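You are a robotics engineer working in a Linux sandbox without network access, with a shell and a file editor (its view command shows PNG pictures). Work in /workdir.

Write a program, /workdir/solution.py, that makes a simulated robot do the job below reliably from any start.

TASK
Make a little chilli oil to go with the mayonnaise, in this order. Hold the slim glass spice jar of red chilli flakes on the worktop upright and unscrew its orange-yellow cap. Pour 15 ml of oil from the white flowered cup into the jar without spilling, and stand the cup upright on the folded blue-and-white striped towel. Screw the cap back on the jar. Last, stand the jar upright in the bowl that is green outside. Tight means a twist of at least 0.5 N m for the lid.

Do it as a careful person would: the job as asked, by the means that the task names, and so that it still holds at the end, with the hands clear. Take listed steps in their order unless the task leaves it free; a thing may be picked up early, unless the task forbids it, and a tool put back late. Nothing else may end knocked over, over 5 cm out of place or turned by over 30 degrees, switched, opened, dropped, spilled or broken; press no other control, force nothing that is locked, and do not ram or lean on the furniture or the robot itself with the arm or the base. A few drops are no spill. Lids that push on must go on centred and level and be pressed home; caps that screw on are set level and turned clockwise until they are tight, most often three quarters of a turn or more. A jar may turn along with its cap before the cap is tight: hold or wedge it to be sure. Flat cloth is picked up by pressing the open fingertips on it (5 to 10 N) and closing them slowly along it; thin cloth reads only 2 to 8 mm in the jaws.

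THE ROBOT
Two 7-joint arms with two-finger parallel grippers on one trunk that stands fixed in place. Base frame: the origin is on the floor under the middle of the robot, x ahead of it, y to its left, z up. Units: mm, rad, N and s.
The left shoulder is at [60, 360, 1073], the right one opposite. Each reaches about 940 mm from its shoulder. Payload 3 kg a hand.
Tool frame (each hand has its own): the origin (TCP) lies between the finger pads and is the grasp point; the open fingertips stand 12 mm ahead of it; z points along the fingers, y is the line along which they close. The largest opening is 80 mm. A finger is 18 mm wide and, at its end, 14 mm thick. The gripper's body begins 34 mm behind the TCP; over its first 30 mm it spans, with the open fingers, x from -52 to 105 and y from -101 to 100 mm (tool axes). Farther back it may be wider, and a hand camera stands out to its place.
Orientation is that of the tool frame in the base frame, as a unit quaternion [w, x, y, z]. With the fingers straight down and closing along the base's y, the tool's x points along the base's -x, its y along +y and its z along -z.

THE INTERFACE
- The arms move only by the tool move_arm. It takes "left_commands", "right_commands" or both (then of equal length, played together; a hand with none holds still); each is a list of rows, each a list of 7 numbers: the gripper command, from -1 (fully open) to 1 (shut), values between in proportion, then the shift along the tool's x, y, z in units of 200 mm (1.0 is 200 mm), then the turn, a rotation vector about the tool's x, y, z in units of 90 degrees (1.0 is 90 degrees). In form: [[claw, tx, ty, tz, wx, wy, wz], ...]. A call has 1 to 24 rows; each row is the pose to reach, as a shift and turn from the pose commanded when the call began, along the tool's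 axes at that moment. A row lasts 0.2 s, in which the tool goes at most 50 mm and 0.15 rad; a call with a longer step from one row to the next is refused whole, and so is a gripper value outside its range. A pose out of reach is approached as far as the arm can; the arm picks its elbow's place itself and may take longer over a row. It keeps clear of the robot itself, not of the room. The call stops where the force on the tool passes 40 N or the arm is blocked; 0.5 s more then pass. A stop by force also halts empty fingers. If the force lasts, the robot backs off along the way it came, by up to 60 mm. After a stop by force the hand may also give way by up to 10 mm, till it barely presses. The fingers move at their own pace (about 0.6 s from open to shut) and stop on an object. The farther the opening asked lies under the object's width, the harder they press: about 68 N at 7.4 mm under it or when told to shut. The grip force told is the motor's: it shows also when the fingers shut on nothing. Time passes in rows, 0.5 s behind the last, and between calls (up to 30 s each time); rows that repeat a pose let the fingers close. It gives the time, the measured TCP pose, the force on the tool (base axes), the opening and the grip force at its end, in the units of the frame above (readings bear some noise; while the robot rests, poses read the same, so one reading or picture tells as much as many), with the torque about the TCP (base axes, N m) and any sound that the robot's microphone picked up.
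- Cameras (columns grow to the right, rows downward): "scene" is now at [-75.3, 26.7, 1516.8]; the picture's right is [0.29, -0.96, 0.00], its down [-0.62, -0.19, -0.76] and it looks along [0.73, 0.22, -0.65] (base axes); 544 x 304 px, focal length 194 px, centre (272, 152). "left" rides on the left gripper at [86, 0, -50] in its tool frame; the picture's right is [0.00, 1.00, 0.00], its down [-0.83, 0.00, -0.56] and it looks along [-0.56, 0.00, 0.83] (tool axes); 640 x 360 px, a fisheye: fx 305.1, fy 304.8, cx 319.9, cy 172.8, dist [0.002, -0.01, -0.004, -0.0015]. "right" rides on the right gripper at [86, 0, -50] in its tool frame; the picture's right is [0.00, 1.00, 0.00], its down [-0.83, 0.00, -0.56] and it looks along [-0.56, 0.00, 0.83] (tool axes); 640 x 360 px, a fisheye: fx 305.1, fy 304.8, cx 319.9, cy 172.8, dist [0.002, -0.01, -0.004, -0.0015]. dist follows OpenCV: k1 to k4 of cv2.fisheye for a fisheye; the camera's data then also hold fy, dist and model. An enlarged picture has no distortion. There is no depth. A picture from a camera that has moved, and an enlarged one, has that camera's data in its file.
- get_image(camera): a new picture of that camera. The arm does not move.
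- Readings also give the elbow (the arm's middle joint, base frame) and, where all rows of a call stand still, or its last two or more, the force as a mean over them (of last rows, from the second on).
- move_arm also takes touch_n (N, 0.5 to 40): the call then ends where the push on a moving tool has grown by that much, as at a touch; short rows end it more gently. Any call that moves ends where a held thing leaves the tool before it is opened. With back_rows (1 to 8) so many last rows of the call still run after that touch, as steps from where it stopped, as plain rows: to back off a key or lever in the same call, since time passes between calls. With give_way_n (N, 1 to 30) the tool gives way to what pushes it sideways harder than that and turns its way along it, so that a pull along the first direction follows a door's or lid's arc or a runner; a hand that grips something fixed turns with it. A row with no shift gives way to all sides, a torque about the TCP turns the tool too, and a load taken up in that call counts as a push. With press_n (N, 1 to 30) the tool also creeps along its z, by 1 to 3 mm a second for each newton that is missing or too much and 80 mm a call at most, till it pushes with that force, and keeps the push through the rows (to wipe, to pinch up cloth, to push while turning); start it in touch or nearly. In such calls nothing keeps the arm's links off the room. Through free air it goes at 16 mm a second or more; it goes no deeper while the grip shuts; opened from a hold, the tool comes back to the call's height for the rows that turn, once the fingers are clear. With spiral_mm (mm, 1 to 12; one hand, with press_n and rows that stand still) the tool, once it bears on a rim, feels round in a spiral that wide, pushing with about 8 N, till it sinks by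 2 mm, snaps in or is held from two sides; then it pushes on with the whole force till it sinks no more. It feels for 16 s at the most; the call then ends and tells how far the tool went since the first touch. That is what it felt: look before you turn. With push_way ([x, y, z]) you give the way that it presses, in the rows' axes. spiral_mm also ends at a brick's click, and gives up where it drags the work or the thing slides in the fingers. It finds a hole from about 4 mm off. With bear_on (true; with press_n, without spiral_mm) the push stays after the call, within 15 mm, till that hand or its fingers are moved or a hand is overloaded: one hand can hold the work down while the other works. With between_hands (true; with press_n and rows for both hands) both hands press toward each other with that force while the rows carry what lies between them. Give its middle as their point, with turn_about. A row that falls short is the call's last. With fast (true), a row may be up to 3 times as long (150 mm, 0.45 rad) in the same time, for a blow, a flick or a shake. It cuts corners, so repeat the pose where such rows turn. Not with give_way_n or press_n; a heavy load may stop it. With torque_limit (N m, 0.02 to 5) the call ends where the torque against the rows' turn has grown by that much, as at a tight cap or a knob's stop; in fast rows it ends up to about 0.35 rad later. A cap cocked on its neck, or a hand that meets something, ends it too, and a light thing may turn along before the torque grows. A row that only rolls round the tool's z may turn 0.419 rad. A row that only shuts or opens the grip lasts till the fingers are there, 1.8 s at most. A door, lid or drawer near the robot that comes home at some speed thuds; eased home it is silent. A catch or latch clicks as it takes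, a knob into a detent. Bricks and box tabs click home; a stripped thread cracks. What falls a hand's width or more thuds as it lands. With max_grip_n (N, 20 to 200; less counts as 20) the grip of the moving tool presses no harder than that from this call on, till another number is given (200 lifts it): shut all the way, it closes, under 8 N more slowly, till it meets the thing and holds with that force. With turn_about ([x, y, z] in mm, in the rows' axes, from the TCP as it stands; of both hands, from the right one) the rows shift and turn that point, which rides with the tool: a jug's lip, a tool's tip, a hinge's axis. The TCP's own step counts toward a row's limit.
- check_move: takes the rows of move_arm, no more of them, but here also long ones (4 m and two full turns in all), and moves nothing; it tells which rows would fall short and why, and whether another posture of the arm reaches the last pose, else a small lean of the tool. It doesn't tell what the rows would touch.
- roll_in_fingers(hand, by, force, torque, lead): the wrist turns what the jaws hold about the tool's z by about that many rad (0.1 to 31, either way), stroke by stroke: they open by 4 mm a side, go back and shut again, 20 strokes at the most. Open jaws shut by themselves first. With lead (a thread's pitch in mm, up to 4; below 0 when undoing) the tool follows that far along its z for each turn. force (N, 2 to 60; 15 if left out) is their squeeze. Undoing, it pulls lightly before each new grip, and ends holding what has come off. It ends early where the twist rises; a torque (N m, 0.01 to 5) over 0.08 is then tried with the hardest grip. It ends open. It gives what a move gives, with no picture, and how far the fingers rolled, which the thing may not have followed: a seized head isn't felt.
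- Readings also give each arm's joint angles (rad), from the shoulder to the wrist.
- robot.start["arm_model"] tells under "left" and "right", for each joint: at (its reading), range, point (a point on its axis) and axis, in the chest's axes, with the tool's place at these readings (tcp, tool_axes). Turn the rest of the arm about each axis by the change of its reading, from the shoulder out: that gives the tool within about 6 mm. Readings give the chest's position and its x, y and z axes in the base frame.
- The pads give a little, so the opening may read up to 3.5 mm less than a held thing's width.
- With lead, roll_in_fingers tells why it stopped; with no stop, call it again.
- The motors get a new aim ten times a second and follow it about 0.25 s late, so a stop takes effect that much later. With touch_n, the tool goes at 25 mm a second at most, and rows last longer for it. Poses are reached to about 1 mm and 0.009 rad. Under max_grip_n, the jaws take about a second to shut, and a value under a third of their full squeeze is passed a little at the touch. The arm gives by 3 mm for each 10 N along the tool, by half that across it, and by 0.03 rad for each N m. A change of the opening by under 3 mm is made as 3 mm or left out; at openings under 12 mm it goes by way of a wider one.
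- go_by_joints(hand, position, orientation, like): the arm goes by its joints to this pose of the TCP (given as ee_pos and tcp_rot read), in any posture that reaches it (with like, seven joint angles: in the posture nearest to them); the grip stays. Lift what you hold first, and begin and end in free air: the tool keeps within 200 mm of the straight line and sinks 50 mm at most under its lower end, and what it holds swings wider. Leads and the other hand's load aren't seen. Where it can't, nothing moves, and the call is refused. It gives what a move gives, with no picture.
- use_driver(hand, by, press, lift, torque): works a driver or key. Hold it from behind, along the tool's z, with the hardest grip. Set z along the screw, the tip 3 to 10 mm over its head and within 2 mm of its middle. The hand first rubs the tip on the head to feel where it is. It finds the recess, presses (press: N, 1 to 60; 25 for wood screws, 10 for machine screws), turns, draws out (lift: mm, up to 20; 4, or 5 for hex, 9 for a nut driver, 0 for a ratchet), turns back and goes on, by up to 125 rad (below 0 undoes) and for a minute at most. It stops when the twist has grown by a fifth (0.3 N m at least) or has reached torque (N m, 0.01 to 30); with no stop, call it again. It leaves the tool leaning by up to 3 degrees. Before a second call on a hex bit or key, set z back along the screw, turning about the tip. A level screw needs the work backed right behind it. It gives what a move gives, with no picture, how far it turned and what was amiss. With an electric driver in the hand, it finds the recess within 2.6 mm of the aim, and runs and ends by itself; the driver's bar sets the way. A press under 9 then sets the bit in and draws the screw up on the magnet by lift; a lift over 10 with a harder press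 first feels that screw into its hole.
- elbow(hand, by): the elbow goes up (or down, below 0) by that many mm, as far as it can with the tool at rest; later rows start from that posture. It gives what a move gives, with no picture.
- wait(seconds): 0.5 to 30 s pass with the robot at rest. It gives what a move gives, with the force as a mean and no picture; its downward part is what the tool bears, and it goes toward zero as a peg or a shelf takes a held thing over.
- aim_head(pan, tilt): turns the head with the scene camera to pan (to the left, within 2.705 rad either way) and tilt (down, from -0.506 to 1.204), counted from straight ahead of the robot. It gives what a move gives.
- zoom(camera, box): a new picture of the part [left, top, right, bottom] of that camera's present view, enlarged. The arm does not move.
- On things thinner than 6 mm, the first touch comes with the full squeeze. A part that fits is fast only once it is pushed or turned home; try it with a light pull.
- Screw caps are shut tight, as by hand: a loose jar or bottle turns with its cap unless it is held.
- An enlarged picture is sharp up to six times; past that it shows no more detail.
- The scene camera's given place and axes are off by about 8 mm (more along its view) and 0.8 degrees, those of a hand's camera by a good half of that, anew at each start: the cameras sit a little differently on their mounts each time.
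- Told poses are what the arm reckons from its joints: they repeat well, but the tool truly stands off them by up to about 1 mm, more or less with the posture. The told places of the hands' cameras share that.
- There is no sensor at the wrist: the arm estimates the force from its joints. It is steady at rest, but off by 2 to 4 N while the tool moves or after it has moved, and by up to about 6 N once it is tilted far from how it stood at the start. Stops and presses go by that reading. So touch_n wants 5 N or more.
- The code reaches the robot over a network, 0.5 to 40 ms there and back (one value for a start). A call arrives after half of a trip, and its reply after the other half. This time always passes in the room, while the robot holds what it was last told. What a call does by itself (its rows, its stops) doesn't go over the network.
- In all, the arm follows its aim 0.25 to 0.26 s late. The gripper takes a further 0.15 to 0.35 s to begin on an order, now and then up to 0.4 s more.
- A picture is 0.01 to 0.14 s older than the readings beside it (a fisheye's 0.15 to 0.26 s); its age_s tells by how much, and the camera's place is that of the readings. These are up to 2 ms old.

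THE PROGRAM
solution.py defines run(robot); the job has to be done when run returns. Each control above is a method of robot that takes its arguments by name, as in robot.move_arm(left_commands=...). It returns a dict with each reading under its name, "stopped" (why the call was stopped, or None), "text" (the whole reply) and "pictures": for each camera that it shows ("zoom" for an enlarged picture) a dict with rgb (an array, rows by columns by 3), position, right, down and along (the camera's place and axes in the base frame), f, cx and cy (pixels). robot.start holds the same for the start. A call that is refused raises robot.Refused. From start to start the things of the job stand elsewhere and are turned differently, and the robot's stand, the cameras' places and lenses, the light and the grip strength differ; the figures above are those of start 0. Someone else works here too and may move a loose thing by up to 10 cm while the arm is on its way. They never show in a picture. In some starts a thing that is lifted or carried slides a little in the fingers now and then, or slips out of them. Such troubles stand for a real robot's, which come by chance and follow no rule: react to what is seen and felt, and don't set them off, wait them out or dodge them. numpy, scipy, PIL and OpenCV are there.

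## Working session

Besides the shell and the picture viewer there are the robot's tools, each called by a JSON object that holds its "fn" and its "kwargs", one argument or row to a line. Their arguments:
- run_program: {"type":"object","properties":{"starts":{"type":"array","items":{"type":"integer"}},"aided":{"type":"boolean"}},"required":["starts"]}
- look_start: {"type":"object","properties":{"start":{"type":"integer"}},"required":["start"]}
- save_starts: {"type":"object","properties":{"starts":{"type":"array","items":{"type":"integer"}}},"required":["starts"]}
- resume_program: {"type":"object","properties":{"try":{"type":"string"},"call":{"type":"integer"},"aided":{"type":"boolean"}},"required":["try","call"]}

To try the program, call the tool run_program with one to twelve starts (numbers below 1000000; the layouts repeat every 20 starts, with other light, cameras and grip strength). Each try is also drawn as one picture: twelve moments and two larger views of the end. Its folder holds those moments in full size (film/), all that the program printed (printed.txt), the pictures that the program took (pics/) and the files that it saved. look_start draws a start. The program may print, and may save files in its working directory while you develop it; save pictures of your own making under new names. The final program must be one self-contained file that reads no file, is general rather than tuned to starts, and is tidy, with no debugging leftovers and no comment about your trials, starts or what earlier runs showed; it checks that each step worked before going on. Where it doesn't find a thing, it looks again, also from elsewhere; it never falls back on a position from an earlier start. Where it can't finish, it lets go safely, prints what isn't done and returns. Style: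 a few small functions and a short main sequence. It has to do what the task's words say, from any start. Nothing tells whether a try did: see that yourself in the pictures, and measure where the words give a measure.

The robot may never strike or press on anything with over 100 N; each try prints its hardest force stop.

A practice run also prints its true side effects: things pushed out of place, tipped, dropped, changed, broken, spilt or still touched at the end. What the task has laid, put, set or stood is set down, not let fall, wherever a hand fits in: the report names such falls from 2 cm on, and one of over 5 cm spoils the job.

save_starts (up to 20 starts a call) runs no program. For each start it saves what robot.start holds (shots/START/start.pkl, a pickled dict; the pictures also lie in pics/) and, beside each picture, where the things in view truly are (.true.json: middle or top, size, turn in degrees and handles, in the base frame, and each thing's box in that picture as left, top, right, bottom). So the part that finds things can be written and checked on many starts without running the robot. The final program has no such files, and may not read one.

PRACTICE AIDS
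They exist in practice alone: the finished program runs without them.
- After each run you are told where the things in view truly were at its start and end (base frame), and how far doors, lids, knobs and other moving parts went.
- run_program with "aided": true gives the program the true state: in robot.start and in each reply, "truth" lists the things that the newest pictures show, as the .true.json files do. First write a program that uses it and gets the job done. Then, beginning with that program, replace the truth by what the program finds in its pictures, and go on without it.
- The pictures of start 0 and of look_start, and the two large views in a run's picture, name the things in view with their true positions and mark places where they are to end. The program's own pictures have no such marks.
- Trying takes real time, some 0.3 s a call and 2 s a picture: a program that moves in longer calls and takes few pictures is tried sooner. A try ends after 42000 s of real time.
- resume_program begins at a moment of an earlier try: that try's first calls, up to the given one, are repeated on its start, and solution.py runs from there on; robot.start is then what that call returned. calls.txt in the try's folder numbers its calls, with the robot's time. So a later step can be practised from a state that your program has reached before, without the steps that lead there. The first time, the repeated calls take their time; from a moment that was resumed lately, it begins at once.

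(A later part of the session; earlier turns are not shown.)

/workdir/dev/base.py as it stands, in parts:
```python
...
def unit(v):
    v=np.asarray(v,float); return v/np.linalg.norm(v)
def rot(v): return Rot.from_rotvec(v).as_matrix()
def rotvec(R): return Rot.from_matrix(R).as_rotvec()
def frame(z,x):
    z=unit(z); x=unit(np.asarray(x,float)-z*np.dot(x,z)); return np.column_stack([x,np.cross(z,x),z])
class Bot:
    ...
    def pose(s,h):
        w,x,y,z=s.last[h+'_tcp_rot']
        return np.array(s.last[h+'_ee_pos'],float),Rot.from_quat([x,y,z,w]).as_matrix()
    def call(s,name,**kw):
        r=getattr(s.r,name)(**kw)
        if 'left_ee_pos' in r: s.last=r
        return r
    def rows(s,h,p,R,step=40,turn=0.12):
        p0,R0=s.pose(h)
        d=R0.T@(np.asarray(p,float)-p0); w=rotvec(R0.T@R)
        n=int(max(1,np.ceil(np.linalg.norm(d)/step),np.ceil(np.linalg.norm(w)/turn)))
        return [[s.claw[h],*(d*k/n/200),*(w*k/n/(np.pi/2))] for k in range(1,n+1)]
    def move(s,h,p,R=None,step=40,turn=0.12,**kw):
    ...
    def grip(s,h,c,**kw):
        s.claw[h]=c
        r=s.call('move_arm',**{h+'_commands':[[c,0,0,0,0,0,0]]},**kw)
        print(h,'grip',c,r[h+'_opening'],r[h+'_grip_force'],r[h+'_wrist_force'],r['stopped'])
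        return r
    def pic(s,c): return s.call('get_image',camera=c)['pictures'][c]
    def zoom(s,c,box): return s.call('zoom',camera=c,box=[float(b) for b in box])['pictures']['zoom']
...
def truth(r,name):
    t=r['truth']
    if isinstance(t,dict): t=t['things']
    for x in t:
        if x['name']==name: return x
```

{"fn": "run_program", "kwargs": {
  "starts": [1],
  "aided": true
}}

```text
start 1: the program ran to its end; ended at 18 s after 12 calls; force stops 0; side effects: none; picture: runs/002_start1/film.png
truly, at the start (base frame, mm): chilli flakes jar middle [612.0, 41.0, 950.0], turned -46.0 degrees; flowered cup middle [486.0, -168.0, 943.0], turned 72.0 degrees; folded tea towel middle [526.0, 390.0, 908.0], turned 119.0 degrees; dip bowl top [425.0, -448.0, 908.0], turned 28.0 degrees; lid middle [612.0, 41.0, 994.0], turned -46.0 degrees; speed dial middle [782.0, -391.0, 1269.0], turned to 0.0 degrees (shut 0.0, open 160.0); kitchen scale tare button middle [734.0, 55.0, 919.0], slid to -0.0 (shut 0.0, open 2.0); stick blender middle [769.0, -396.0, 1171.0], turned -70.0 degrees; kitchen scale middle [820.0, 110.0, 909.0], turned -90.0 degrees; kettle lid middle [976.0, 364.0, 1115.0], turned to -0.0 degrees (shut 0.0, open 82.0); kettle switch middle [902.0, 282.0, 938.0], turned to 0.0 degrees (shut 0.0, open 14.0)
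truly, at the end (base frame, mm): chilli flakes jar middle [612.0, 41.0, 950.0], turned -46.0 degrees; flowered cup middle [486.0, -168.0, 943.0], turned 72.0 degrees; folded tea towel middle [526.0, 390.0, 908.0], turned 119.0 degrees; dip bowl top [425.0, -448.0, 908.0], turned 28.0 degrees; lid middle [612.0, 41.0, 994.0], turned -46.0 degrees; kitchen scale tare button middle [734.0, 55.0, 919.0], slid to -0.0 (shut 0.0, open 2.0); kitchen scale middle [820.0, 110.0, 909.0], turned -90.0 degrees; green bowl middle [425.0, -448.0, 934.0], turned 28.0 degrees; top drawer middle [529.0, -335.0, 780.0], slid to 0.0 (shut 0.0, open 475.0); blender shaft middle [720.0, -413.0, 1000.0], turned -70.0 degrees; blending beaker middle [693.0, -423.0, 977.0], turned -90.0 degrees; stick blender middle [769.0, -396.0, 1171.0], turned -70.0 degrees; blender turbo key middle [745.0, -404.0, 1203.0], slid to -0.0 (shut 0.0, open 2.0); blender on key middle [751.0, -402.0, 1227.0], slid to -0.0 (shut 0.0, open 2.0); blender plug middle [870.0, -90.0, 952.0], turned -90.0 degrees; kettle switch middle [902.0, 282.0, 938.0], turned to 0.0 degrees (shut 0.0, open 14.0)
truly, parts that move: speed dial turns from 0 (shut) to 160 (open) degrees: 0 at the start, 0 to 0 on the way, 0 at the end; kitchen scale tare button slides from 0 (shut) to 2 (open) mm: -0 at the start, -0 to -0 on the way, -0 at the end; kettle lid turns from 0 (shut) to 82 (open) degrees: -0 at the start, -0 to -0 on the way, -0 at the end; kettle switch turns from 0 (shut) to 14 (open) degrees: 0 at the start, 0 to 0 on the way, 0 at the end; top drawer slides from 0 (shut) to 475 (open) mm: 0 at the start, 0 to 0 on the way, 0 at the end; socket switch turns from -9 (shut) to 9 (open) degrees: 9 at the start, 9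 to 9 on the way, 9 at the end; blender turbo key slides from 0 (shut) to 2 (open) mm: -0 at the start, -0 to -0 on the way, -0 at the end; blender on key slides from 0 (shut) to 2 (open) mm: -0 at the start, -0 to -0 on the way, -0 at the end
], 'pivot': [927.0, 311.0, 938.0], 'now': 0.0, 'shut_open': [0.0, 14.0]}]
taken
[{'name': 'chilli flakes jar', 'centre': [612.0, 41.0, 950.0], 'size': [43.0, 43.0, 100.0], 'yaw': -46.0, 'tilt': 0, 'foot_top_z': [900.0, 1000.0]}, {'name': 'flowered cup', 'centre': [486.0, -168.0, 943.0], 'size': [80.0, 99.0, 85.0], 'yaw': 72.0, 'tilt': 0, 'foot_top_z': [900.0, 985.0]}, {'name': 'folded tea towel', 'centre': [526.0, 390.0, 908.0], 'size': [158.0, 164.0, 17.0], 'yaw': 119.0, 'tilt': 0, 'foot_top_z': [899.0, 917.0]}, {'name': 'dip bowl', 'top': [425.0, -448.0, 908.0], 'size': [54.0, 54.0], 'yaw': 28.0}, {'name': 'lid', 'centre': [612.0, 41.0, 994.0], 'size': [39.0, 39.0, 18.0], 'yaw': -46.0, 'tilt': 0, 'foot_top_z': [985.0, 1003.0]}, {'name': 'kitchen scale tare button', 'centre': [734.0, 55.0, 919.0], 'handles': [[734.0, 55.0, 921.0]], 'moves': 'slides', 'axis': [0.0, 0.0, -1.0], 'now': -0.0, 'shut_open': [0.0, 2.0]}, {'name': 'kitchen scale', 'centre': [820.0, 110.0, 909.0], 'size': [170.0, 220.0, 18.0], 'yaw': -90.0, 'tilt': 0, 'foot_top_z': [900.0, 918.0]}, {'name': 'green bowl', 'centre': [425.0, -448.0, 934.0], 'size': [150.0, 148.0, 68.0], 'yaw': 28.0, 'tilt': 0, 'foot_top_z': [900.0, 968.0]}, {'name': 'top drawer', 'centre': [529.0, -335.0, 780.0], 'handles': [[284.0, -335.0, 797.0]], 'moves': 'slides', 'axis': [-1.0, 0.0, 0.0], 'now': 0.0, 'shut_open': [0.0, 475.0]}, {'name': 'blender shaft', 'centre': [720.0, -413.0, 1000.0], 'size': [58.0, 57.0, 175.0], 'yaw': -70.0, 'tilt': 166, 'foot_top_z': [908.0, 1092.0]}, {'name': 'blending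 beaker', 'centre': [693.0, -423.0, 977.0], 'size': [118.0, 118.0, 154.0], 'yaw': -90.0, 'tilt': 0, 'foot_top_z': [900.0, 1054.0]}, {'name': 'stick blender', 'centre': [769.0, -396.0, 1171.0], 'size': [54.0, 73.0, 182.0], 'yaw': -70.0, 'tilt': 166, 'foot_top_z': [1074.0, 1268.0]}, {'name': 'blender turbo key', 'centre': [745.0, -404.0, 1203.0], 'moves': 'slides', 'axis': [0.92, 0.32, -0.24], 'now': -0.0, 'shut_open': [0.0, 2.0]}, {'name': 'blender on key', 'centre': [751.0, -402.0, 1227.0], 'moves': 'slides', 'axis': [0.92, 0.32, -0.24], 'now': -0.0, 'shut_open': [0.0, 2.0]}, {'name': 'blender plug', 'centre': [870.0, -90.0, 952.0], 'size': [36.0, 36.0, 67.0], 'yaw': -90.0, 'tilt': 90, 'foot_top_z': [934.0, 970.0]}, {'name': 'kettle switch', 'centre': [902.0, 282.0, 938.0], 'handles': [[899.0, 278.0, 942.0]], 'moves': 'turns', 'axis': [0.76, -0.64, 0.0], 'pivot': [927.0, 311.0, 938.0], 'now': 0.0, 'shut_open': [0.0, 14.0]}]
```

```bash
cd /workdir; ls -R runs | head -60; cut -c1-420 runs/002_start1/printed.txt; cat runs/002_start1/calls.txt | cut -c1-200
```

```text
runs:
002_start1

runs/002_start1:
calls.txt
film
film.png
pics
printed.txt
solution.py

runs/002_start1/film:
00_0s.png
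01_0s.png
02_7s.png
03_7s.png
04_12s.png
05_12s.png
06_18s.png
07_18s.png
08_18s.png
09_18s.png
10_18s.png
11_18s.png

runs/002_start1/pics:
000_left.json
000_left.png
000_right.json
000_right.png
000_scene.json
000_scene.png
002_right.json
002_right.png
003_zoom.json
003_zoom.png
011_left.json
011_left.png
012_zoom.json
012_zoom.png
015_scene.json
015_scene.png
/workdir/runs/002_start1 ['.link', 'solution.py', 'printed.txt', 'pics']
[{'name': 'chilli flakes jar', 'centre': [612.0, 41.0, 950.0], 'size': [43.0, 43.0, 100.0], 'yaw': -46.0, 'tilt': 0, 'foot_top_z': [900.0, 1000.0]}, {'name': 'flowered cup', 'centre': [486.0, -168.0, 943.0], 'size': [80.0, 99.0, 85.0], 'yaw': 72.0, 'tilt': 0, 'foot_top_z': [900.0, 985.0]}, {'name': 'folded tea towel', 'centre': [526.0, 390.0, 908.0], 'size': [158.0, 164.0, 17.0], 'yaw': 119.0, 'tilt': 0, 'foot_top_z'
['Refused', 'start']
right move [ 486. -168. 1073.] err [-0.2 -0.4  0. ] [ 0.    0.11 -0.11] F [-0.2, 0.5, 0.6] q [0.244, -0.243, 0.171, 2.33, 0.047, 1.052, 0.387] None
clock: 1.8
left_ee_pos: [602.5, 215.0, 1260.8]
left_tcp_rot: [0.0, 0.0, 1.0, 0.0]
left_wrist_force: [0.0, 0.5, 0.3]
left_moment: [-0.1, 0.01, -0.04]
left_opening: 80.1
left_grip_force: 0.0
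left_joint angles: [0.127, 0.021, 0.136, 1.555, -0.003, 1.566, 0.262]
left_elbow: [146.0, 338.0, 1387.2]
right_ee_pos: [485.8, -168.4, 1073.0]
right_tcp_rot: [-0.001, 0.001, 1.0, 0.0]
right_wrist_force: [-0.2, 0.5, 0.6]
right_moment: [-0.06, 0.09, 0.01]
right_opening: 80.1
right_grip_force: 0.0
right_joint angles: [0.244, -0.243, 0.171, 2.33, 0.047, 1.052, 0.387]
right_elbow: [59.0, -346.1, 1399.2]
right joints allow a turn about the tool's z of: [1.745, -4.189]
chest position: [-0.2, -0.1, 1072.8]
chest axes: [[1.0, 0.0, 0.0002], [0.0, 1.0, 0.0], [-0.0002, 0.0, 1.0]]
head pan, tilt: [0.047, 0.696]
dict_keys(['stopped', 'text', 'clock', 'left_ee_pos', 'left_tcp_rot', 'left_wrist_force', 'left_moment', 'left_opening', 'left_grip_force', 'left_joint angles', 'left_elbow', 'right_ee_pos', 'right_tcp_rot', 'right_wrist_force', 'right_moment', 'right_opening', 'right_grip_force', 'right_joint angles', 'right_elbow', "right joints allow a turn about the tool's z of", 'chest position', 'chest axes', 'head pan, tilt', 
[320.675 127.007]
{'position': array([ 399.9, -168.3, 1123.2]), 'right': array([ 0.001,  1.   , -0.   ]), 'down': array([ 0.828, -0.001,  0.561]), 'along': array([ 0.561, -0.001, -0.828]), 'f': 787.5, 'cx': 317.2, 'cy': 457.6, 'age_s': 0.214, 'rgb': (640, 640, 3)}
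left move [ 450  230 1150] err [-0.3  0.1 -0.3] [ 0.   -0.11  0.  ] F [1.6, 0.2, 2.4] q [0.154, -0.473, 0.143, 2.34, 0.068, 1.269, 0.26] None
left move [ 450  230 1150] err [0.2 0.  0.2] [ 0.24  0.08 -0.08] F [-1.7, 2.1, -0.9] q [-0.14, -0.504, 0.389, 2.33, 0.188, 1.29, 1.723] None
left move [ 450  230 1150] err [-0.3  0.2 -0.2] [-0.11  0.04  0.04] F [-1.3, -1.1, 0.6] q [-1.114, -1.117, 0.953, 2.26, 0.831, 1.696, 2.072] None
left move [ 534.4   99.2 1034.3] err [ 0.3 -0.4  0.9] [-0.1  -0.13 -0.  ] F [-2.0, -1.9, 1.4] q [-0.932, -1.311, 1.522, 2.646, 2.81, 1.04, 1.471] None
left move [534.4  99.2 984.3] err [-0.8 -0.6 -0.6] [ 0.1  -0.27 -0.13] F [-2.5, -1.6, 0.1] q [-1.025, -0.44, 1.552, 2.592, 2.866, 0.859, 0.586] None
[318.618 161.363]
clock: 18.5
left_ee_pos: [534.0, 99.4, 983.6]
left_tcp_rot: [0.195, 0.747, -0.25, 0.584]
left_wrist_force: [-2.6, -1.1, -0.2]
left_mean force: [-2.61, -1.05, -0.2]
left_moment: [-0.14, -0.1, 0.28]
left_opening: 80.1
left_grip_force: 0.1
left_joint angles: [-1.025, -0.44, 1.55, 2.592, 2.861, 0.857, 0.592]
left_elbow: [61.0, 204.0, 1360.0]
right_ee_pos: [486.1, -168.1, 1073.0]
right_tcp_rot: [0.0, 0.001, 1.0, 0.0]
right_wrist_force: [-0.1, -0.5, 0.3]
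right_mean force: [-0.12, -0.62, 0.49]
right_moment: [-0.06, -0.13, 0.0]
right_opening: 80.1
right_grip_force: 0.1
right_joint angles: [0.244, -0.243, 0.171, 2.332, 0.047, 1.051, 0.387]
right_elbow: [59.0, -346.1, 1399.2]
chest position: [-0.0, -0.1, 1072.8]
chest axes: [[1.0, 0.0, 0.0], [0.0, 1.0, 0.0], [0.0, 0.0, 1.0]]
head pan, tilt: [0.047, 0.696]
[{'name': 'chilli flakes jar', 'centre': [612.0, 41.0, 950.0], 'size': [43.0, 43.0, 100.0], 'yaw': -46.0, 'tilt': 0, 'foot_top_z': [900.0, 1000.0]}, {'name': 'flowered cup', 'centre': [486.0, -168.0, 943.0], 'size': [80.0, 99.0, 85.0], 'yaw': 72.0, 'tilt': 0, 'foot_top_z': [900.0, 985.0]}, {'name': 'folded tea towel', 'centre': [526.0, 390.0, 908.0], 'size': [158.0, 164.0, 17.0], 'yaw': 119.0, 'tilt': 0, 'foot_top_z'
taken
[{'name': 'chilli flakes jar', 'centre': [612.0, 41.0, 950.0], 'size': [43.0, 43.0, 100.0], 'yaw': -46.0, 'tilt': 0, 'foot_top_z': [900.0, 1000.0]}, {'name': 'flowered cup', 'centre': [486.0, -168.0, 943.0], 'size': [80.0, 99.0, 85.0], 'yaw': 72.0, 'tilt': 0, 'foot_top_z': [900.0, 985.0]}, {'name': 'folded tea towel', 'centre': [526.0, 390.0, 908.0], 'size': [158.0, 164.0, 17.0], 'yaw': 119.0, 'tilt': 0, 'foot_top_z'
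1 1.8 s move_arm
2 1.8 s get_image
3 1.8 s zoom
4 3.3 s move_arm
5 6.6 s move_arm
6 8.7 s move_arm
7 11.6 s move_arm
8 12.9 s move_arm
9 12.9 s get_image
10 12.9 s zoom
11 18.5 s wait
12 18.5 s get_image
```

View /workdir/runs/002_start1/film.png

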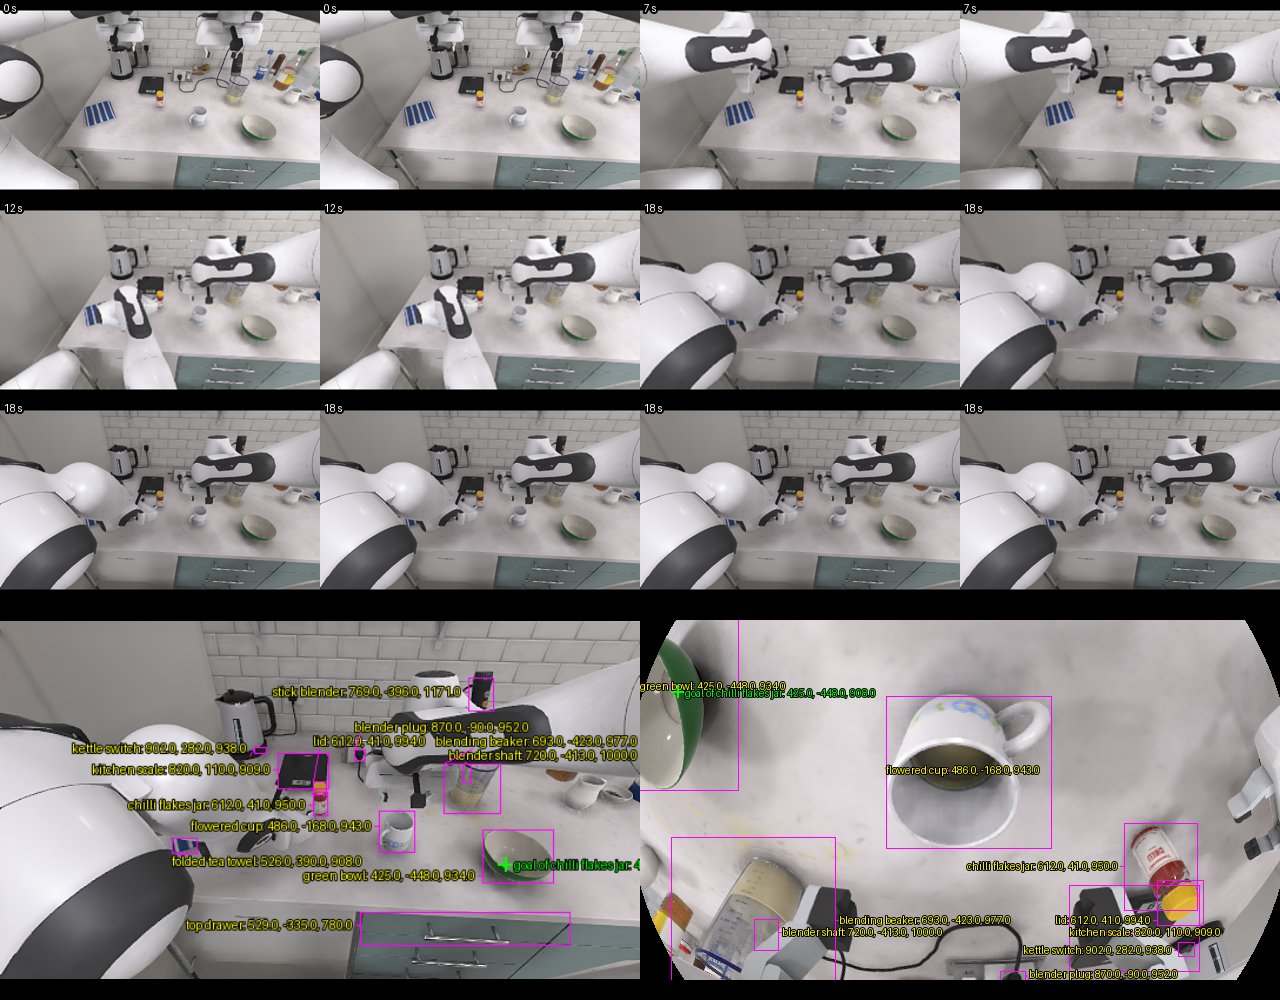

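```bash
cd /workdir; cat > dev/mont.py <<'E'
import sys
from PIL import Image, ImageDraw
def mont(files,out,cols=3,w=None,label=True):
    ims=[Image.open(f).convert('RGB') for f in files]
    if w: ims=[i.resize((w,int(i.height*w/i.width)),Image.LANCZOS) for i in ims]
    W=max(i.width for i in ims); H=max(i.height for i in ims)
    cols=min(cols,len(ims))
    M=Image.new('RGB',(W*cols,H*((len(ims)+cols-1)//cols)))
    for k,i in enumerate(ims):
        if label: ImageDraw.Draw(i).text((3,3),'/'.join(files[k].replace('/pics','').split('/')[-2:]),fill=(255,0,255))
        M.paste(i,((k%cols)*W,(k//cols)*H))
    M.save(out)
if __name__=='__main__':
    mont(sys.argv[3:],'/tmp/m.png',int(sys.argv[1]),int(sys.argv[2]))
E
python3 dev/mont.py 2 0 runs/002_start1/pics/{003_zoom,012_zoom,011_left,002_right}.png
```

```text
(no output)
```

View /tmp/m.png

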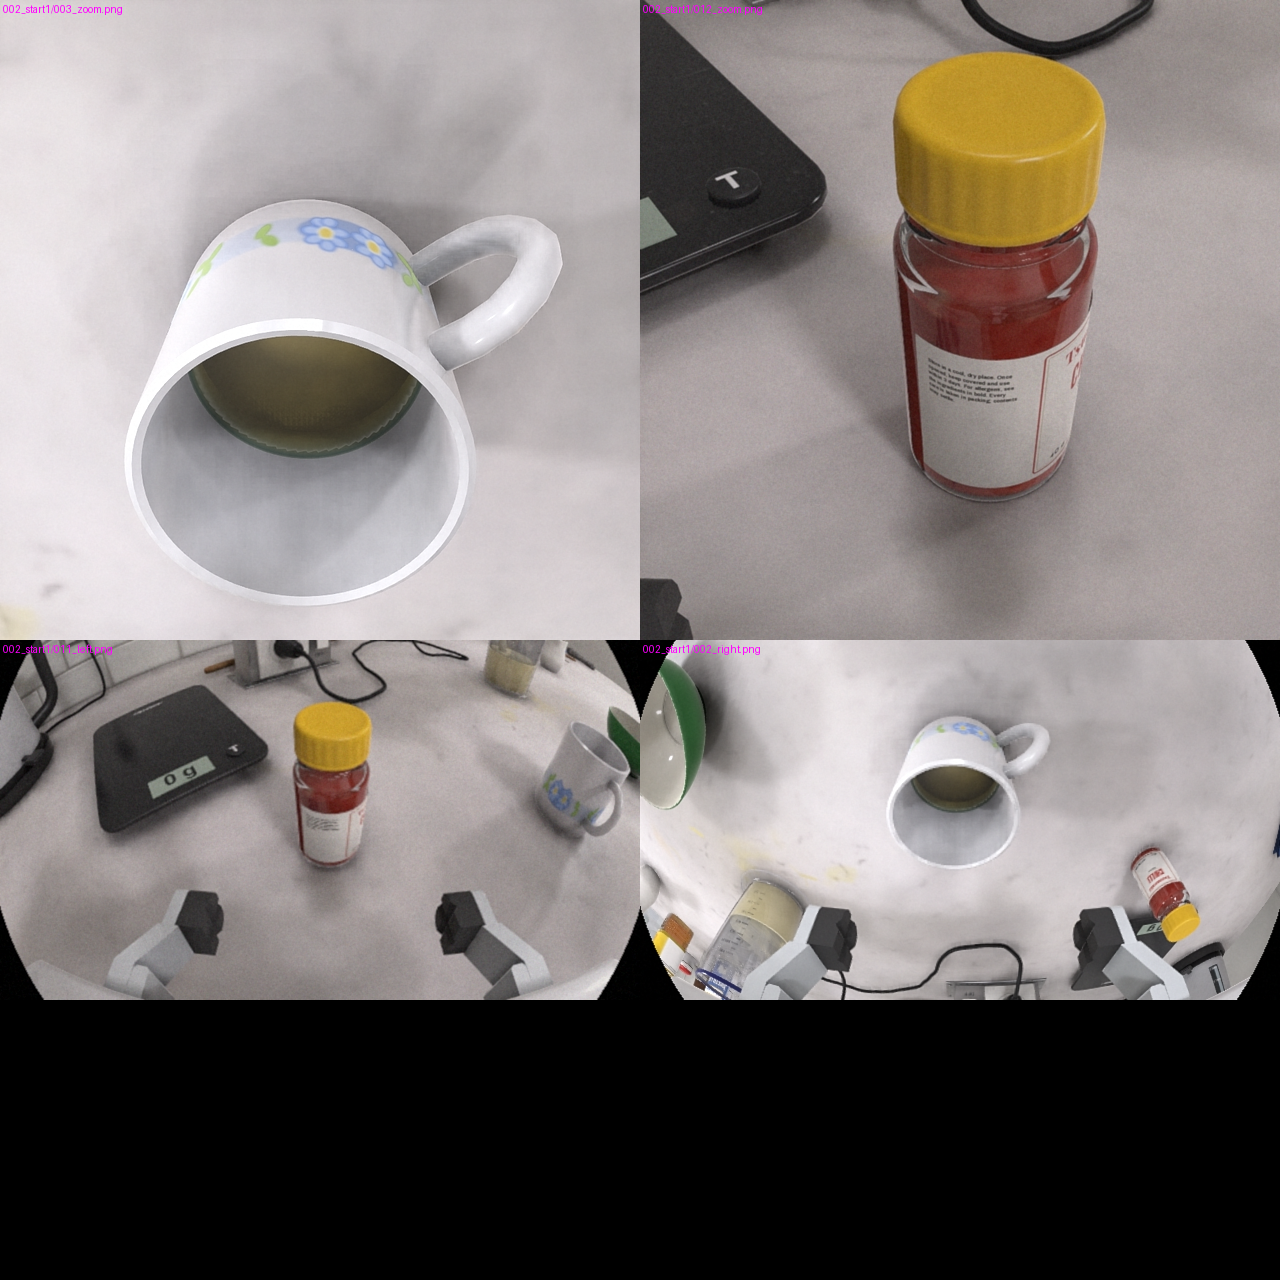

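```bash
cd /workdir; cat > solution.py <<'E'
import sys, os
sys.path.insert(0,'/workdir')
from dev.base import *
def run(robot):
    b=Bot(robot)
    D=frame([0,0,-1],[-1,0,0])
    b.call('aim_head',pan=0.0,tilt=0.5)
    b.move('right',[450,-330,1250],D)
    b.move('left',[450,100,1150],D)
    # right camera looks along +y at the left hand
    a=np.radians(34.0)
    def cam_pose(C,along,up):
        along=unit(along); down=-unit(np.asarray(up,float)-along*np.dot(up,along)); right=np.cross(down,along)
        M=np.array([[0,1,0],[-0.827,0,-0.562],[-0.562,0,0.827]])
        R=np.column_stack([right,down,along])@M
        U,_,V=np.linalg.svd(R); R=U@V
        return np.asarray(C)-R@[86,0,-50],R
    p,R=cam_pose([450,-200,1190],[0,1,0],[1,0,0])
    p,R=cam_pose([450,-200,1190],[0,1,0],[0,0,-1])
    print(p,R)
    b.move('right',p,R)
    b.zoom('right',[160,20,480,340])
    b.move('left',[450,100,1150],frame([0,0,-1],[0,1,0]))
    b.zoom('right',[160,20,480,340])
    b.grip('left',1)
    b.zoom('right',[160,20,480,340])
    b.move('left',[450,100,1150],frame([0,0,-1],[0,-1,0]))
    b.zoom('right',[160,20,480,340])
    b.grip('left',-1)
    b.move('left',[450,300,1250],D)
    cup=np.array([486,-168,943.])
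    p,R=cam_pose([486,-330,985],[0,1,-0.25],[0,0,-1])
    print(p)
E
```

```text
(no output)
```

{"fn": "run_program", "kwargs": {
  "starts": [1]
}}

```text
start 1: the program ran to its end; ended at 23 s after 14 calls; force stops 0; side effects: none; picture: runs/003_start1/film.png
truly, at the start (base frame, mm): chilli flakes jar middle [612.0, 41.0, 950.0], turned -46.0 degrees; flowered cup middle [486.0, -168.0, 943.0], turned 72.0 degrees; folded tea towel middle [526.0, 390.0, 908.0], turned 119.0 degrees; dip bowl top [425.0, -448.0, 908.0], turned 28.0 degrees; lid middle [612.0, 41.0, 994.0], turned -46.0 degrees; speed dial middle [782.0, -391.0, 1269.0], turned to 0.0 degrees (shut 0.0, open 160.0); kitchen scale tare button middle [734.0, 55.0, 919.0], slid to -0.0 (shut 0.0, open 2.0); stick blender middle [769.0, -396.0, 1171.0], turned -70.0 degrees; kitchen scale middle [820.0, 110.0, 909.0], turned -90.0 degrees; kettle lid middle [976.0, 364.0, 1115.0], turned to -0.0 degrees (shut 0.0, open 82.0); kettle switch middle [902.0, 282.0, 938.0], turned to 0.0 degrees (shut 0.0, open 14.0)
truly, at the end (base frame, mm): chilli flakes jar middle [612.0, 41.0, 950.0], turned -46.0 degrees; flowered cup middle [486.0, -168.0, 943.0], turned 72.0 degrees; folded tea towel middle [526.0, 390.0, 908.0], turned 119.0 degrees; dip bowl top [425.0, -448.0, 908.0], turned 28.0 degrees; lid middle [612.0, 41.0, 994.0], turned -46.0 degrees; kitchen scale tare button middle [734.0, 55.0, 919.0], slid to -0.0 (shut 0.0, open 2.0); stick blender middle [769.0, -396.0, 1171.0], turned -70.0 degrees
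truly, parts that move: speed dial turns from 0 (shut) to 160 (open) degrees: 0 at the start, 0 to 0 on the way, 0 at the end; kitchen scale tare button slides from 0 (shut) to 2 (open) mm: -0 at the start, -0 to -0 on the way, -0 at the end; kettle lid turns from 0 (shut) to 82 (open) degrees: -0 at the start, -0 to -0 on the way, -0 at the end; kettle switch turns from 0 (shut) to 14 (open) degrees: 0 at the start, 0 to 0 on the way, 0 at the end
right move [ 450 -330 1250] err [ 0.1 -0.3 -0.1] [0.23 0.   0.  ] F [-0.1, 1.1, 0.9] q [0.155, -0.515, -0.061, 2.122, -0.028, 1.532, 0.105] None
left move [ 450  100 1150] err [-0.3 -0.2 -0.4] [ 0.11 -0.11  0.  ] F [-0.9, -0.3, 0.5] q [0.262, -0.3, 0.293, 2.178, 0.087, 1.253, 0.515] None
[ 450.    -110.308 1233.027] [[ 0.    -1.     0.   ]
 [-0.562 -0.     0.827]
 [-0.827 -0.    -0.562]]
right move [ 450.  -110.3 1233. ] err [-0.6  0.1  0.1] [ 0.01 -0.22  0.07] F [0.9, 1.0, -2.7] q [0.984, -0.618, -0.553, 2.405, 0.703, 0.916, -1.468] None
left move [ 450  100 1150] err [ 0.1 -0.1  0.1] [ 0.08  0.08 -0.16] F [-0.1, -0.3, 0.7] q [0.449, -0.286, 0.126, 2.175, 0.037, 1.255, -1.018] None
left grip 1 0.0 51.3 [-0.1, -0.3, 0.7] None
left move [ 450  100 1150] err [ 1.2  1.1 -0.1] [-0.08  0.24  0.16] F [-0.9, 0.4, 1.8] q [1.888, -0.688, -1.038, 2.138, -0.581, 1.428, -3.644] None
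left grip -1 80.1 0.1 [-0.9, -0.2, 2.0] None
left move [ 450  300 1250] err [  -0.5 -139.3  -68.2] [ 0.12  0.12 63.09] F [-1.4, -0.7, 0.8] q [2.583, -1.721, -0.705, 2.032, -1.264, 2.407, -3.639] None
[ 486.    -232.55  1004.989]
```

```bash
cd /workdir; ls runs/003_start1/pics; python3 dev/mont.py 2 0 runs/003_start1/pics/*zoom.png
```

```text
000_left.json
000_left.png
000_right.json
000_right.png
000_scene.json
000_scene.png
006_zoom.json
006_zoom.png
008_zoom.json
008_zoom.png
010_zoom.json
010_zoom.png
014_zoom.json
014_zoom.png
```

View /tmp/m.png

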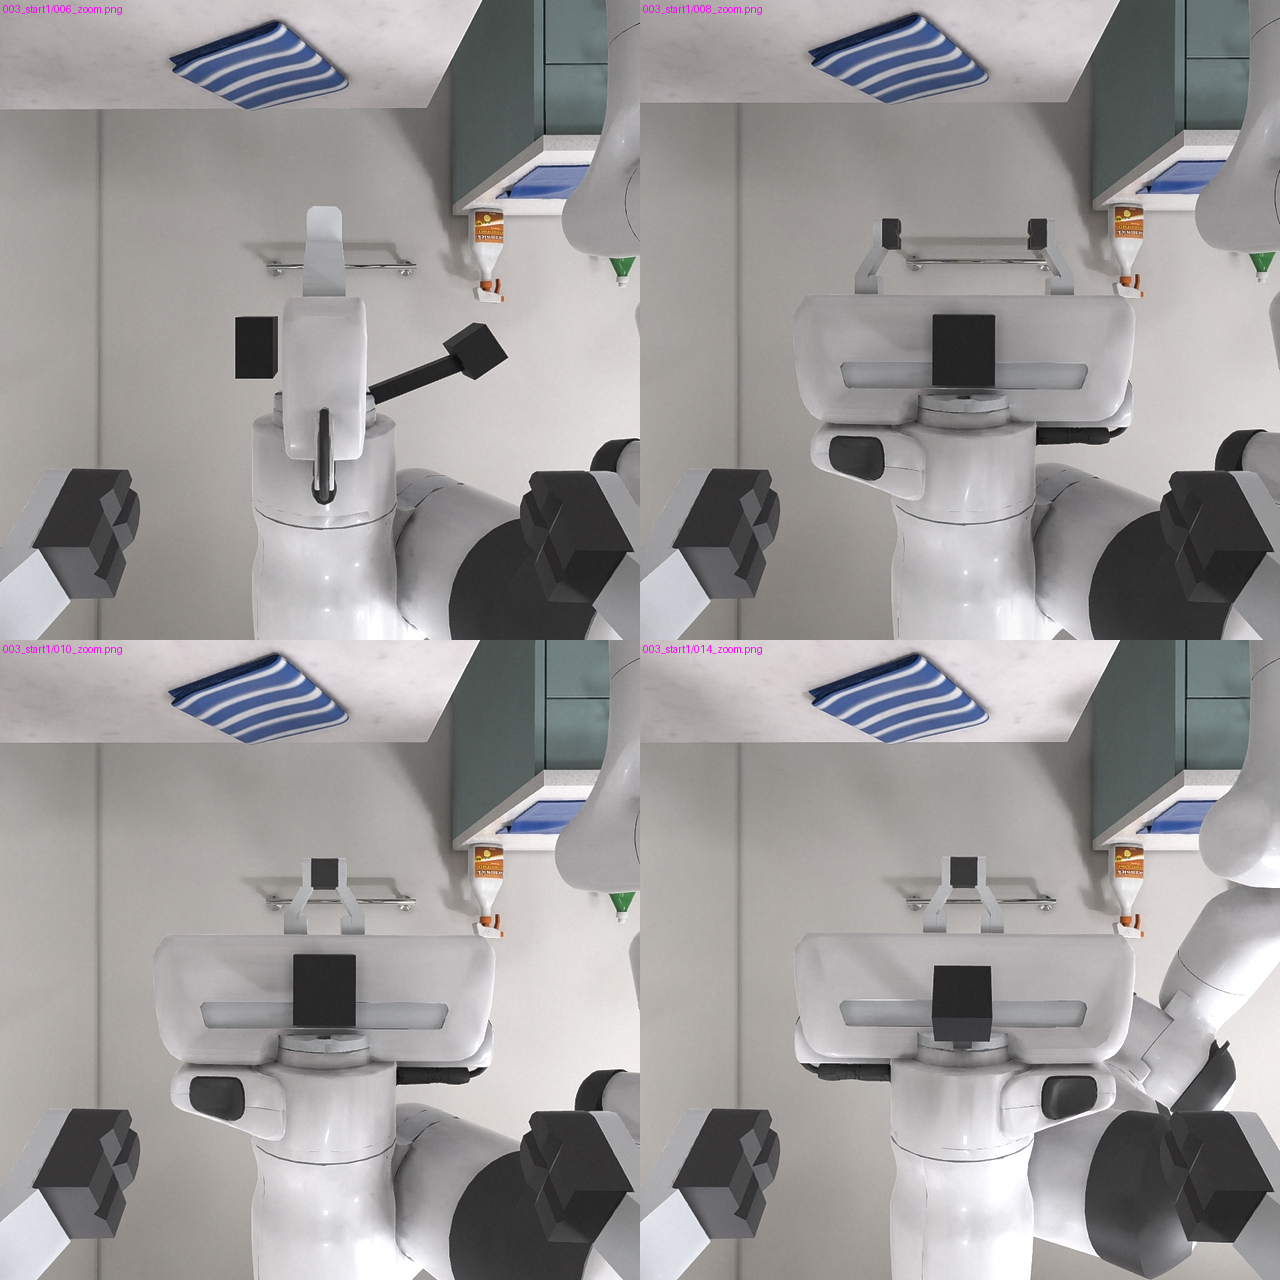

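```bash
cd /workdir
cat > dev/kin.py <<'E'
import numpy as np, pickle
from dev.base import *
S0=pickle.load(open('/workdir/shots/0/start.pkl','rb'))
class Arm:
    def __init__(s,h,start=S0):
        m=start['arm_model'][h]; s.q0=np.array(m['at']); s.lim=np.array(m['range'])
        c=np.array(start['chest position'])
        s.P=np.array(m['point'])+c; s.A=np.array([unit(a) for a in m['axis']]); s.t=np.array(m['tcp'])+c
        s.R=np.array(m['tool_axes']).T
    def fk(s,q):
        R=np.eye(3); t=np.zeros(3); P=[];A=[]
        for i in range(7):
            P.append(R@s.P[i]+t); A.append(R@s.A[i])
            Ri=rot(s.A[i]*(q[i]-s.q0[i])); t=R@(s.P[i]-Ri@s.P[i])+t; R=R@Ri
        return R@s.t+t,R@s.R,np.array(P),np.array(A)
    def ik(s,p,R,q,n=60,w=0.3,ref=None):
        q=np.array(q,float); mid=s.lim.mean(1); half=(s.lim[:,1]-s.lim[:,0])/2
        for k in range(n):
            t,T,P,A=s.fk(q)
            e=np.r_[(p-t)/300,rotvec(R@T.T)]
            J=np.r_[np.cross(A,t-P).T/300,A.T]
            Jp=J.T@np.linalg.inv(J@J.T+1e-3*np.eye(6))
            g=-((q-mid)/half)**5*w if ref is None else (np.array(ref)-q)*w
            dq=Jp@e+(np.eye(7)-Jp@J)@g*(k<n-6)
            q=np.clip(q+dq*min(1,0.4/np.abs(dq).max().clip(1e-9)),s.lim[:,0],s.lim[:,1])
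        t,T,P,A=s.fk(q)
        return q,np.linalg.norm(p-t)+300*np.linalg.norm(rotvec(R@T.T))
    def margin(s,q): return np.minimum(q-s.lim[:,0],s.lim[:,1]-q).min()
def tool(az,pitch,cam_up):
    az,pitch=np.radians([az,pitch]); h=np.array([np.cos(az),np.sin(az),0]); Z=np.array([0,0,1.])
    z=h*np.cos(pitch)-Z*np.sin(pitch); x=(h*np.sin(pitch)+Z*np.cos(pitch))*(1 if cam_up else -1)
    return np.column_stack([x,np.cross(z,x),z])
E
cat > /tmp/k1.py <<'E'
import sys; sys.path.insert(0,'/workdir')
from dev.kin import *
L=Arm('left'); R=Arm('right')
t,T,_,_=L.fk([-1.025, -0.44, 1.55, 2.592, 2.861, 0.857, 0.592]); print(t,T)
rng=np.random.default_rng(0)
def sols(A,p,Rm,n=12):
    out=[]
    for k in range(n):
        q=A.q0+rng.normal(size=7)*[.4,.3,.4,.3,1.5,.6,1.8]
        q,e=A.ik(np.array(p,float),Rm,np.clip(q,A.lim[:,0],A.lim[:,1]))
        if e<1 and abs(q[0])<1.6 and abs(q[2])<1.6 and not any(np.abs(q-o)[4:].max()<0.6 for o in out): out.append(q)
    return out
for W in ([450,30],[600,30],[720,30]):
  for az in (-40,-65,-90):
    for q in sols(L,W+[952],tool(az,12,True)):
        P=L.fk(q)[2]
        print('hold',W,az,q.round(2),'m %.2f'%L.margin(q),'elb',P[3].round(),'wr',P[4].round())
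E
python3 /tmp/k1.py
```

```text
[534.272 100.223 983.981] [[ 0.193 -0.6    0.776]
 [-0.146 -0.8   -0.582]
 [ 0.97  -0.001 -0.242]]
hold [450, 30] -65 [-0.55  0.08  1.08  2.64  2.42  0.95  0.25] m 0.39 elb [ 153.  332. 1385.] wr [ 353.  188. 1078.]
hold [450, 30] -90 [0.17 0.15 0.22 2.51 1.81 1.18 0.47] m 0.52 elb [ 182.  321. 1374.] wr [ 410.  216. 1072.]
hold [450, 30] -90 [-0.79  1.23  1.05  2.19 -2.17 -0.47 -2.65] m 0.11 elb [ 330.  531. 1139.] wr [492. 249. 919.]
hold [600, 30] -65 [0.04 0.35 0.37 2.21 2.17 0.87 0.41] m 0.69 elb [ 240.  322. 1343.] wr [ 490.  183. 1074.]
hold [600, 30] -90 [-0.17  0.5   0.5   2.05  1.53  1.05  0.65] m 0.99 elb [ 279.  357. 1315.] wr [ 547.  218. 1064.]
hold [720, 30] -40 [0.36 0.53 0.08 1.86 2.7  0.64 0.26] m 0.16 elb [ 274.  272. 1303.] wr [ 564.  131. 1078.]
hold [720, 30] -65 [0.22 0.59 0.13 1.81 2.01 0.87 0.64] m 0.85 elb [ 295.  296. 1291.] wr [ 593.  178. 1064.]
hold [720, 30] -90 [0.2  0.73 0.03 1.59 1.55 1.25 0.85] m 0.99 elb [ 326.  302. 1253.] wr [ 654.  220. 1052.]
```

```bash
cd /workdir; cat > /tmp/k2.py <<'E'
exec(open('/tmp/k1.py').read().split('for W in')[0])
def track(A,poses,q):
    out=[]
    for p,Rm in poses:
        q,e=A.ik(np.array(p,float),Rm,q,n=40); out.append((q,e))
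    return out
for W in ([430,30],[600,30],[720,30],[720,-80],[600,150]):
    q=R.q0
    s=''
    for az in (30,50,70,90,110,130,150):
        q,e=R.ik(np.array(W+[996.]),tool(az,40,False),q); s+=' %d:m%.2f e%.0f'%(az,R.margin(q),e)
    print('cap',W,s)
for W in ([430,30],[600,30],[720,30],[720,-80]):
  for az in (-60,-90,-120,-150,180,150):
    q=L.q0; s=''
    for pit,z in ((45,971),(80,1060),(120,1040)):
        q,e=L.ik(np.array(W+[z]),tool(az,pit,True),q); s+=' %d:m%.2f e%.0f q57 %s'%(pit,L.margin(q),e,q[4:].round(1))
    print('pour',W,az,s)
E
python3 /tmp/k2.py
```

```text
[534.272 100.223 983.981] [[ 0.193 -0.6    0.776]
 [-0.146 -0.8   -0.582]
 [ 0.97  -0.001 -0.242]]
cap [430, 30]  30:m0.19 e0 50:m0.05 e0 70:m0.00 e66 90:m0.00 e177 110:m0.00 e379 130:m0.00 e553 150:m0.00 e725
cap [600, 30]  30:m0.26 e0 50:m0.30 e0 70:m0.74 e0 90:m0.72 e0 110:m0.82 e0 130:m0.86 e0 150:m0.79 e0
cap [720, 30]  30:m0.42 e0 50:m0.60 e0 70:m0.71 e0 90:m0.74 e0 110:m0.74 e0 130:m0.52 e13 150:m0.52 e87
cap [720, -80]  30:m0.35 e0 50:m0.55 e0 70:m0.77 e0 90:m0.80 e0 110:m0.81 e0 130:m0.68 e0 150:m0.01 e54
cap [600, 150]  30:m0.44 e0 50:m0.41 e0 70:m0.72 e0 90:m0.70 e0 110:m0.77 e0 130:m0.76 e0 150:m0.49 e8
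pour [430, 30] -60  45:m0.51 e0 q57 [2.  0.2 1. ] 80:m0.08 e0 q57 [1.3 1.6 2. ] 120:m0.08 e0 q57 [0.9 2.1 2. ]
pour [430, 30] -90  45:m0.50 e0 q57 [1.4 0.7 1. ] 80:m0.56 e0 q57 [1.1 1.5 1.5] 120:m0.42 e0 q57 [0.7 1.7 1.6]
pour [430, 30] -120  45:m0.68 e0 q57 [1.  1.  0.9] 80:m0.66 e0 q57 [0.5 1.1 1.4] 120:m0.58 e0 q57 [0.6 1.3 1.3]
pour [430, 30] -150  45:m0.93 e0 q57 [0.6 1.3 0.7] 80:m0.83 e0 q57 [0.2 1.1 1.1] 120:m0.64 e0 q57 [0.3 0.8 1.1]
pour [430, 30] 180  45:m1.17 e0 q57 [0.3 1.6 0.5] 80:m0.89 e0 q57 [0.1 1.2 0.6] 120:m0.47 e0 q57 [-0.1  0.5  0.9]
pour [430, 30] 150  45:m1.24 e0 q57 [-0.   1.8  0.3] 80:m0.92 e0 q57 [0.1 1.2 0.2] 120:m0.38 e0 q57 [0.2 0.3 0.1]
pour [600, 30] -60  45:m0.77 e0 q57 [1.4 0.3 1.3] 80:m0.12 e0 q57 [1.3 1.5 2. ] 120:m0.00 e5 q57 [1.  2.1 2.1]
pour [600, 30] -90  45:m0.89 e0 q57 [1.1 0.7 1.2] 80:m0.34 e0 q57 [0.6 1.1 1.7] 120:m0.42 e0 q57 [0.7 1.7 1.7]
pour [600, 30] -120  45:m1.07 e0 q57 [0.8 1.2 1. ] 80:m0.68 e0 q57 [0.3 1.2 1.4] 120:m0.73 e0 q57 [0.4 1.2 1.4]
pour [600, 30] -150  45:m1.05 e0 q57 [0.5 1.6 0.8] 80:m1.12 e0 q57 [0.2 1.3 1. ] 120:m0.61 e0 q57 [-0.5  0.8  1.5]
pour [600, 30] 180  45:m0.79 e0 q57 [0.2 2.  0.5] 80:m1.36 e0 q57 [0.  1.4 0.5] 120:m0.91 e0 q57 [-0.6  0.5  1. ]
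pour [600, 30] 150  45:m0.23 e8 q57 [-0.   2.4  0. ] 80:m0.00 e682 q57 [-0.   2.8 -0. ] 120:m0.00 e878 q57 [-0.1  2.9 -0.1]
pour [720, 30] -60  45:m0.58 e0 q57 [1.3 0.5 1.5] 80:m0.03 e0 q57 [1.3 1.5 2. ] 120:m0.00 e162 q57 [0.2 2.  2.1]
pour [720, 30] -90  45:m0.79 e0 q57 [1.  1.  1.3] 80:m0.47 e0 q57 [1.  1.5 1.6] 120:m0.17 e8 q57 [0.3 1.8 1.9]
pour [720, 30] -120  45:m0.88 e0 q57 [0.8 1.5 1.1] 80:m0.82 e0 q57 [0.6 1.5 1.3] 120:m0.66 e0 q57 [0.5 1.3 1.3]
pour [720, 30] -150  45:m0.00 e53 q57 [-0.   2.1  1. ] 80:m0.00 e105 q57 [-0.2  2.   1. ] 120:m0.00 e716 q57 [-0.7  2.4  0.6]
pour [720, 30] 180  45:m0.72 e116 q57 [0.  1.9 0.6] 80:m0.62 e0 q57 [-0.1  1.7  0.5] 120:m1.14 e0 q57 [-0.4  0.6  0.8]
pour [720, 30] 150  45:m0.73 e129 q57 [ 0.   2.  -0.1] 80:m0.51 e0 q57 [ 0.   1.8 -0.1] 120:m1.00 e0 q57 [ 0.1  0.4 -0.1]
pour [720, -80] -60  45:m0.40 e0 q57 [1.4 0.5 1.7] 80:m0.00 e73 q57 [1.4 1.6 2.1] 120:m0.00 e273 q57 [0.1 2.2 2.1]
pour [720, -80] -90  45:m0.65 e0 q57 [1.1 0.9 1.4] 80:m0.19 e0 q57 [1.1 1.6 1.9] 120:m0.07 e95 q57 [0.2 1.8 2. ]
pour [720, -80] -120  45:m0.62 e0 q57 [0.8 1.5 1.3] 80:m0.09 e18 q57 [0.2 1.7 1.6] 120:m0.09 e27 q57 [0.1 1.8 1.6]
pour [720, -80] -150  45:m0.00 e95 q57 [-0.   2.   1.2] 80:m0.00 e43 q57 [-0.   1.8  1.1] 120:m0.00 e693 q57 [-0.4  2.2  0.9]
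pour [720, -80] 180  45:m0.67 e167 q57 [0.  1.9 0.7] 80:m0.73 e60 q57 [0.  1.6 0.6] 120:m1.11 e0 q57 [-0.3  0.7  0.8]
pour [720, -80] 150  45:m0.71 e184 q57 [-0.   2.   0.1] 80:m0.71 e64 q57 [0.  1.6 0.1] 120:m1.10 e0 q57 [-0.   0.5  0.1]
```

```bash
cd /workdir; cat >> dev/base.py <<'E'
def tool(az,pitch,cam_up):
    az,pitch=np.radians([az,pitch]); h=np.array([np.cos(az),np.sin(az),0]); Z=np.array([0,0,1.])
    z=h*np.cos(pitch)-Z*np.sin(pitch); x=(h*np.sin(pitch)+Z*np.cos(pitch))*(1 if cam_up else -1)
    return np.column_stack([x,np.cross(z,x),z])
def tr(b,*names):
    for n in names:
        t=truth(b.last,n) if 'truth' in b.last else None
        if t: print('   truth',n,t.get('centre'),'yaw',t.get('yaw'),'tilt',t.get('tilt'),{k:v for k,v in t.items() if k not in('name','centre','size','yaw','tilt','foot_top_z','box')})
def rest(b,s=1.0):
    r=b.call('wait',seconds=s)
    print('   rest',*[f"{h[0]}: F{r[h+'_mean force']} M{r[h+'_moment']} o{r[h+'_opening']} g{r[h+'_grip_force']}" for h in ('left','right')],[l for l in r['text'].split('\n') if 'sound' in l or 'hear' in l])
    return r
E
cat > solution.py <<'E'
import sys, os
sys.path.insert(0,'/workdir')
from dev.base import *
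def run(robot):
    b=Bot(robot)
    jar=np.array(truth(robot.start,'chilli flakes jar')['centre'])
    H=tool(-90,6,True); g=np.array([*jar[:2],961])-2*H[:,2]
    b.move('left',g-90*H[:,2]+[0,0,200],H)
    b.move('left',g-90*H[:,2],H)
    b.move('left',g,H,step=20)
    b.grip('left',1); rest(b)
    b.pic('left'); tr(b,'lid','chilli flakes jar')
    c=np.array([*jar[:2],996])
    C=tool(110,40,False)
    b.move('right',c-60*C[:,2]+[0,0,150],C)
    b.move('right',c-60*C[:,2]+[0,0,20],C)
    b.pic('right')
    print(b.call('check_move',right_commands=b.rows('right',c,C,step=10))['text'])
    b.move('right',c,C,step=20); b.pic('right'); b.pic('left'); b.pic('scene')
    for az in (135,90,45,20):
        print(b.call('check_move',right_commands=b.rows('right',c,tool(az,40,False)))['text'])
    b.move('right',c,tool(50,40,False))
    b.grip('right',1); rest(b)
    for k in range(5):
        b.move('right',c+[0,0,0.6*k+.6],tool(130,40,False),turn=0.1); rest(b)
        b.pic('left'); tr(b,'lid','chilli flakes jar')
        p,R=b.pose('right')
        b.move('right',p+[0,0,3],R); rest(b)
        b.move('right',p,R)
        b.grip('right',-0.4)
        b.move('right',c+[0,0,0.6*k+.6],tool(50,40,False))
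        b.grip('right',1); rest(b)
E
```

```text
(no output)
```

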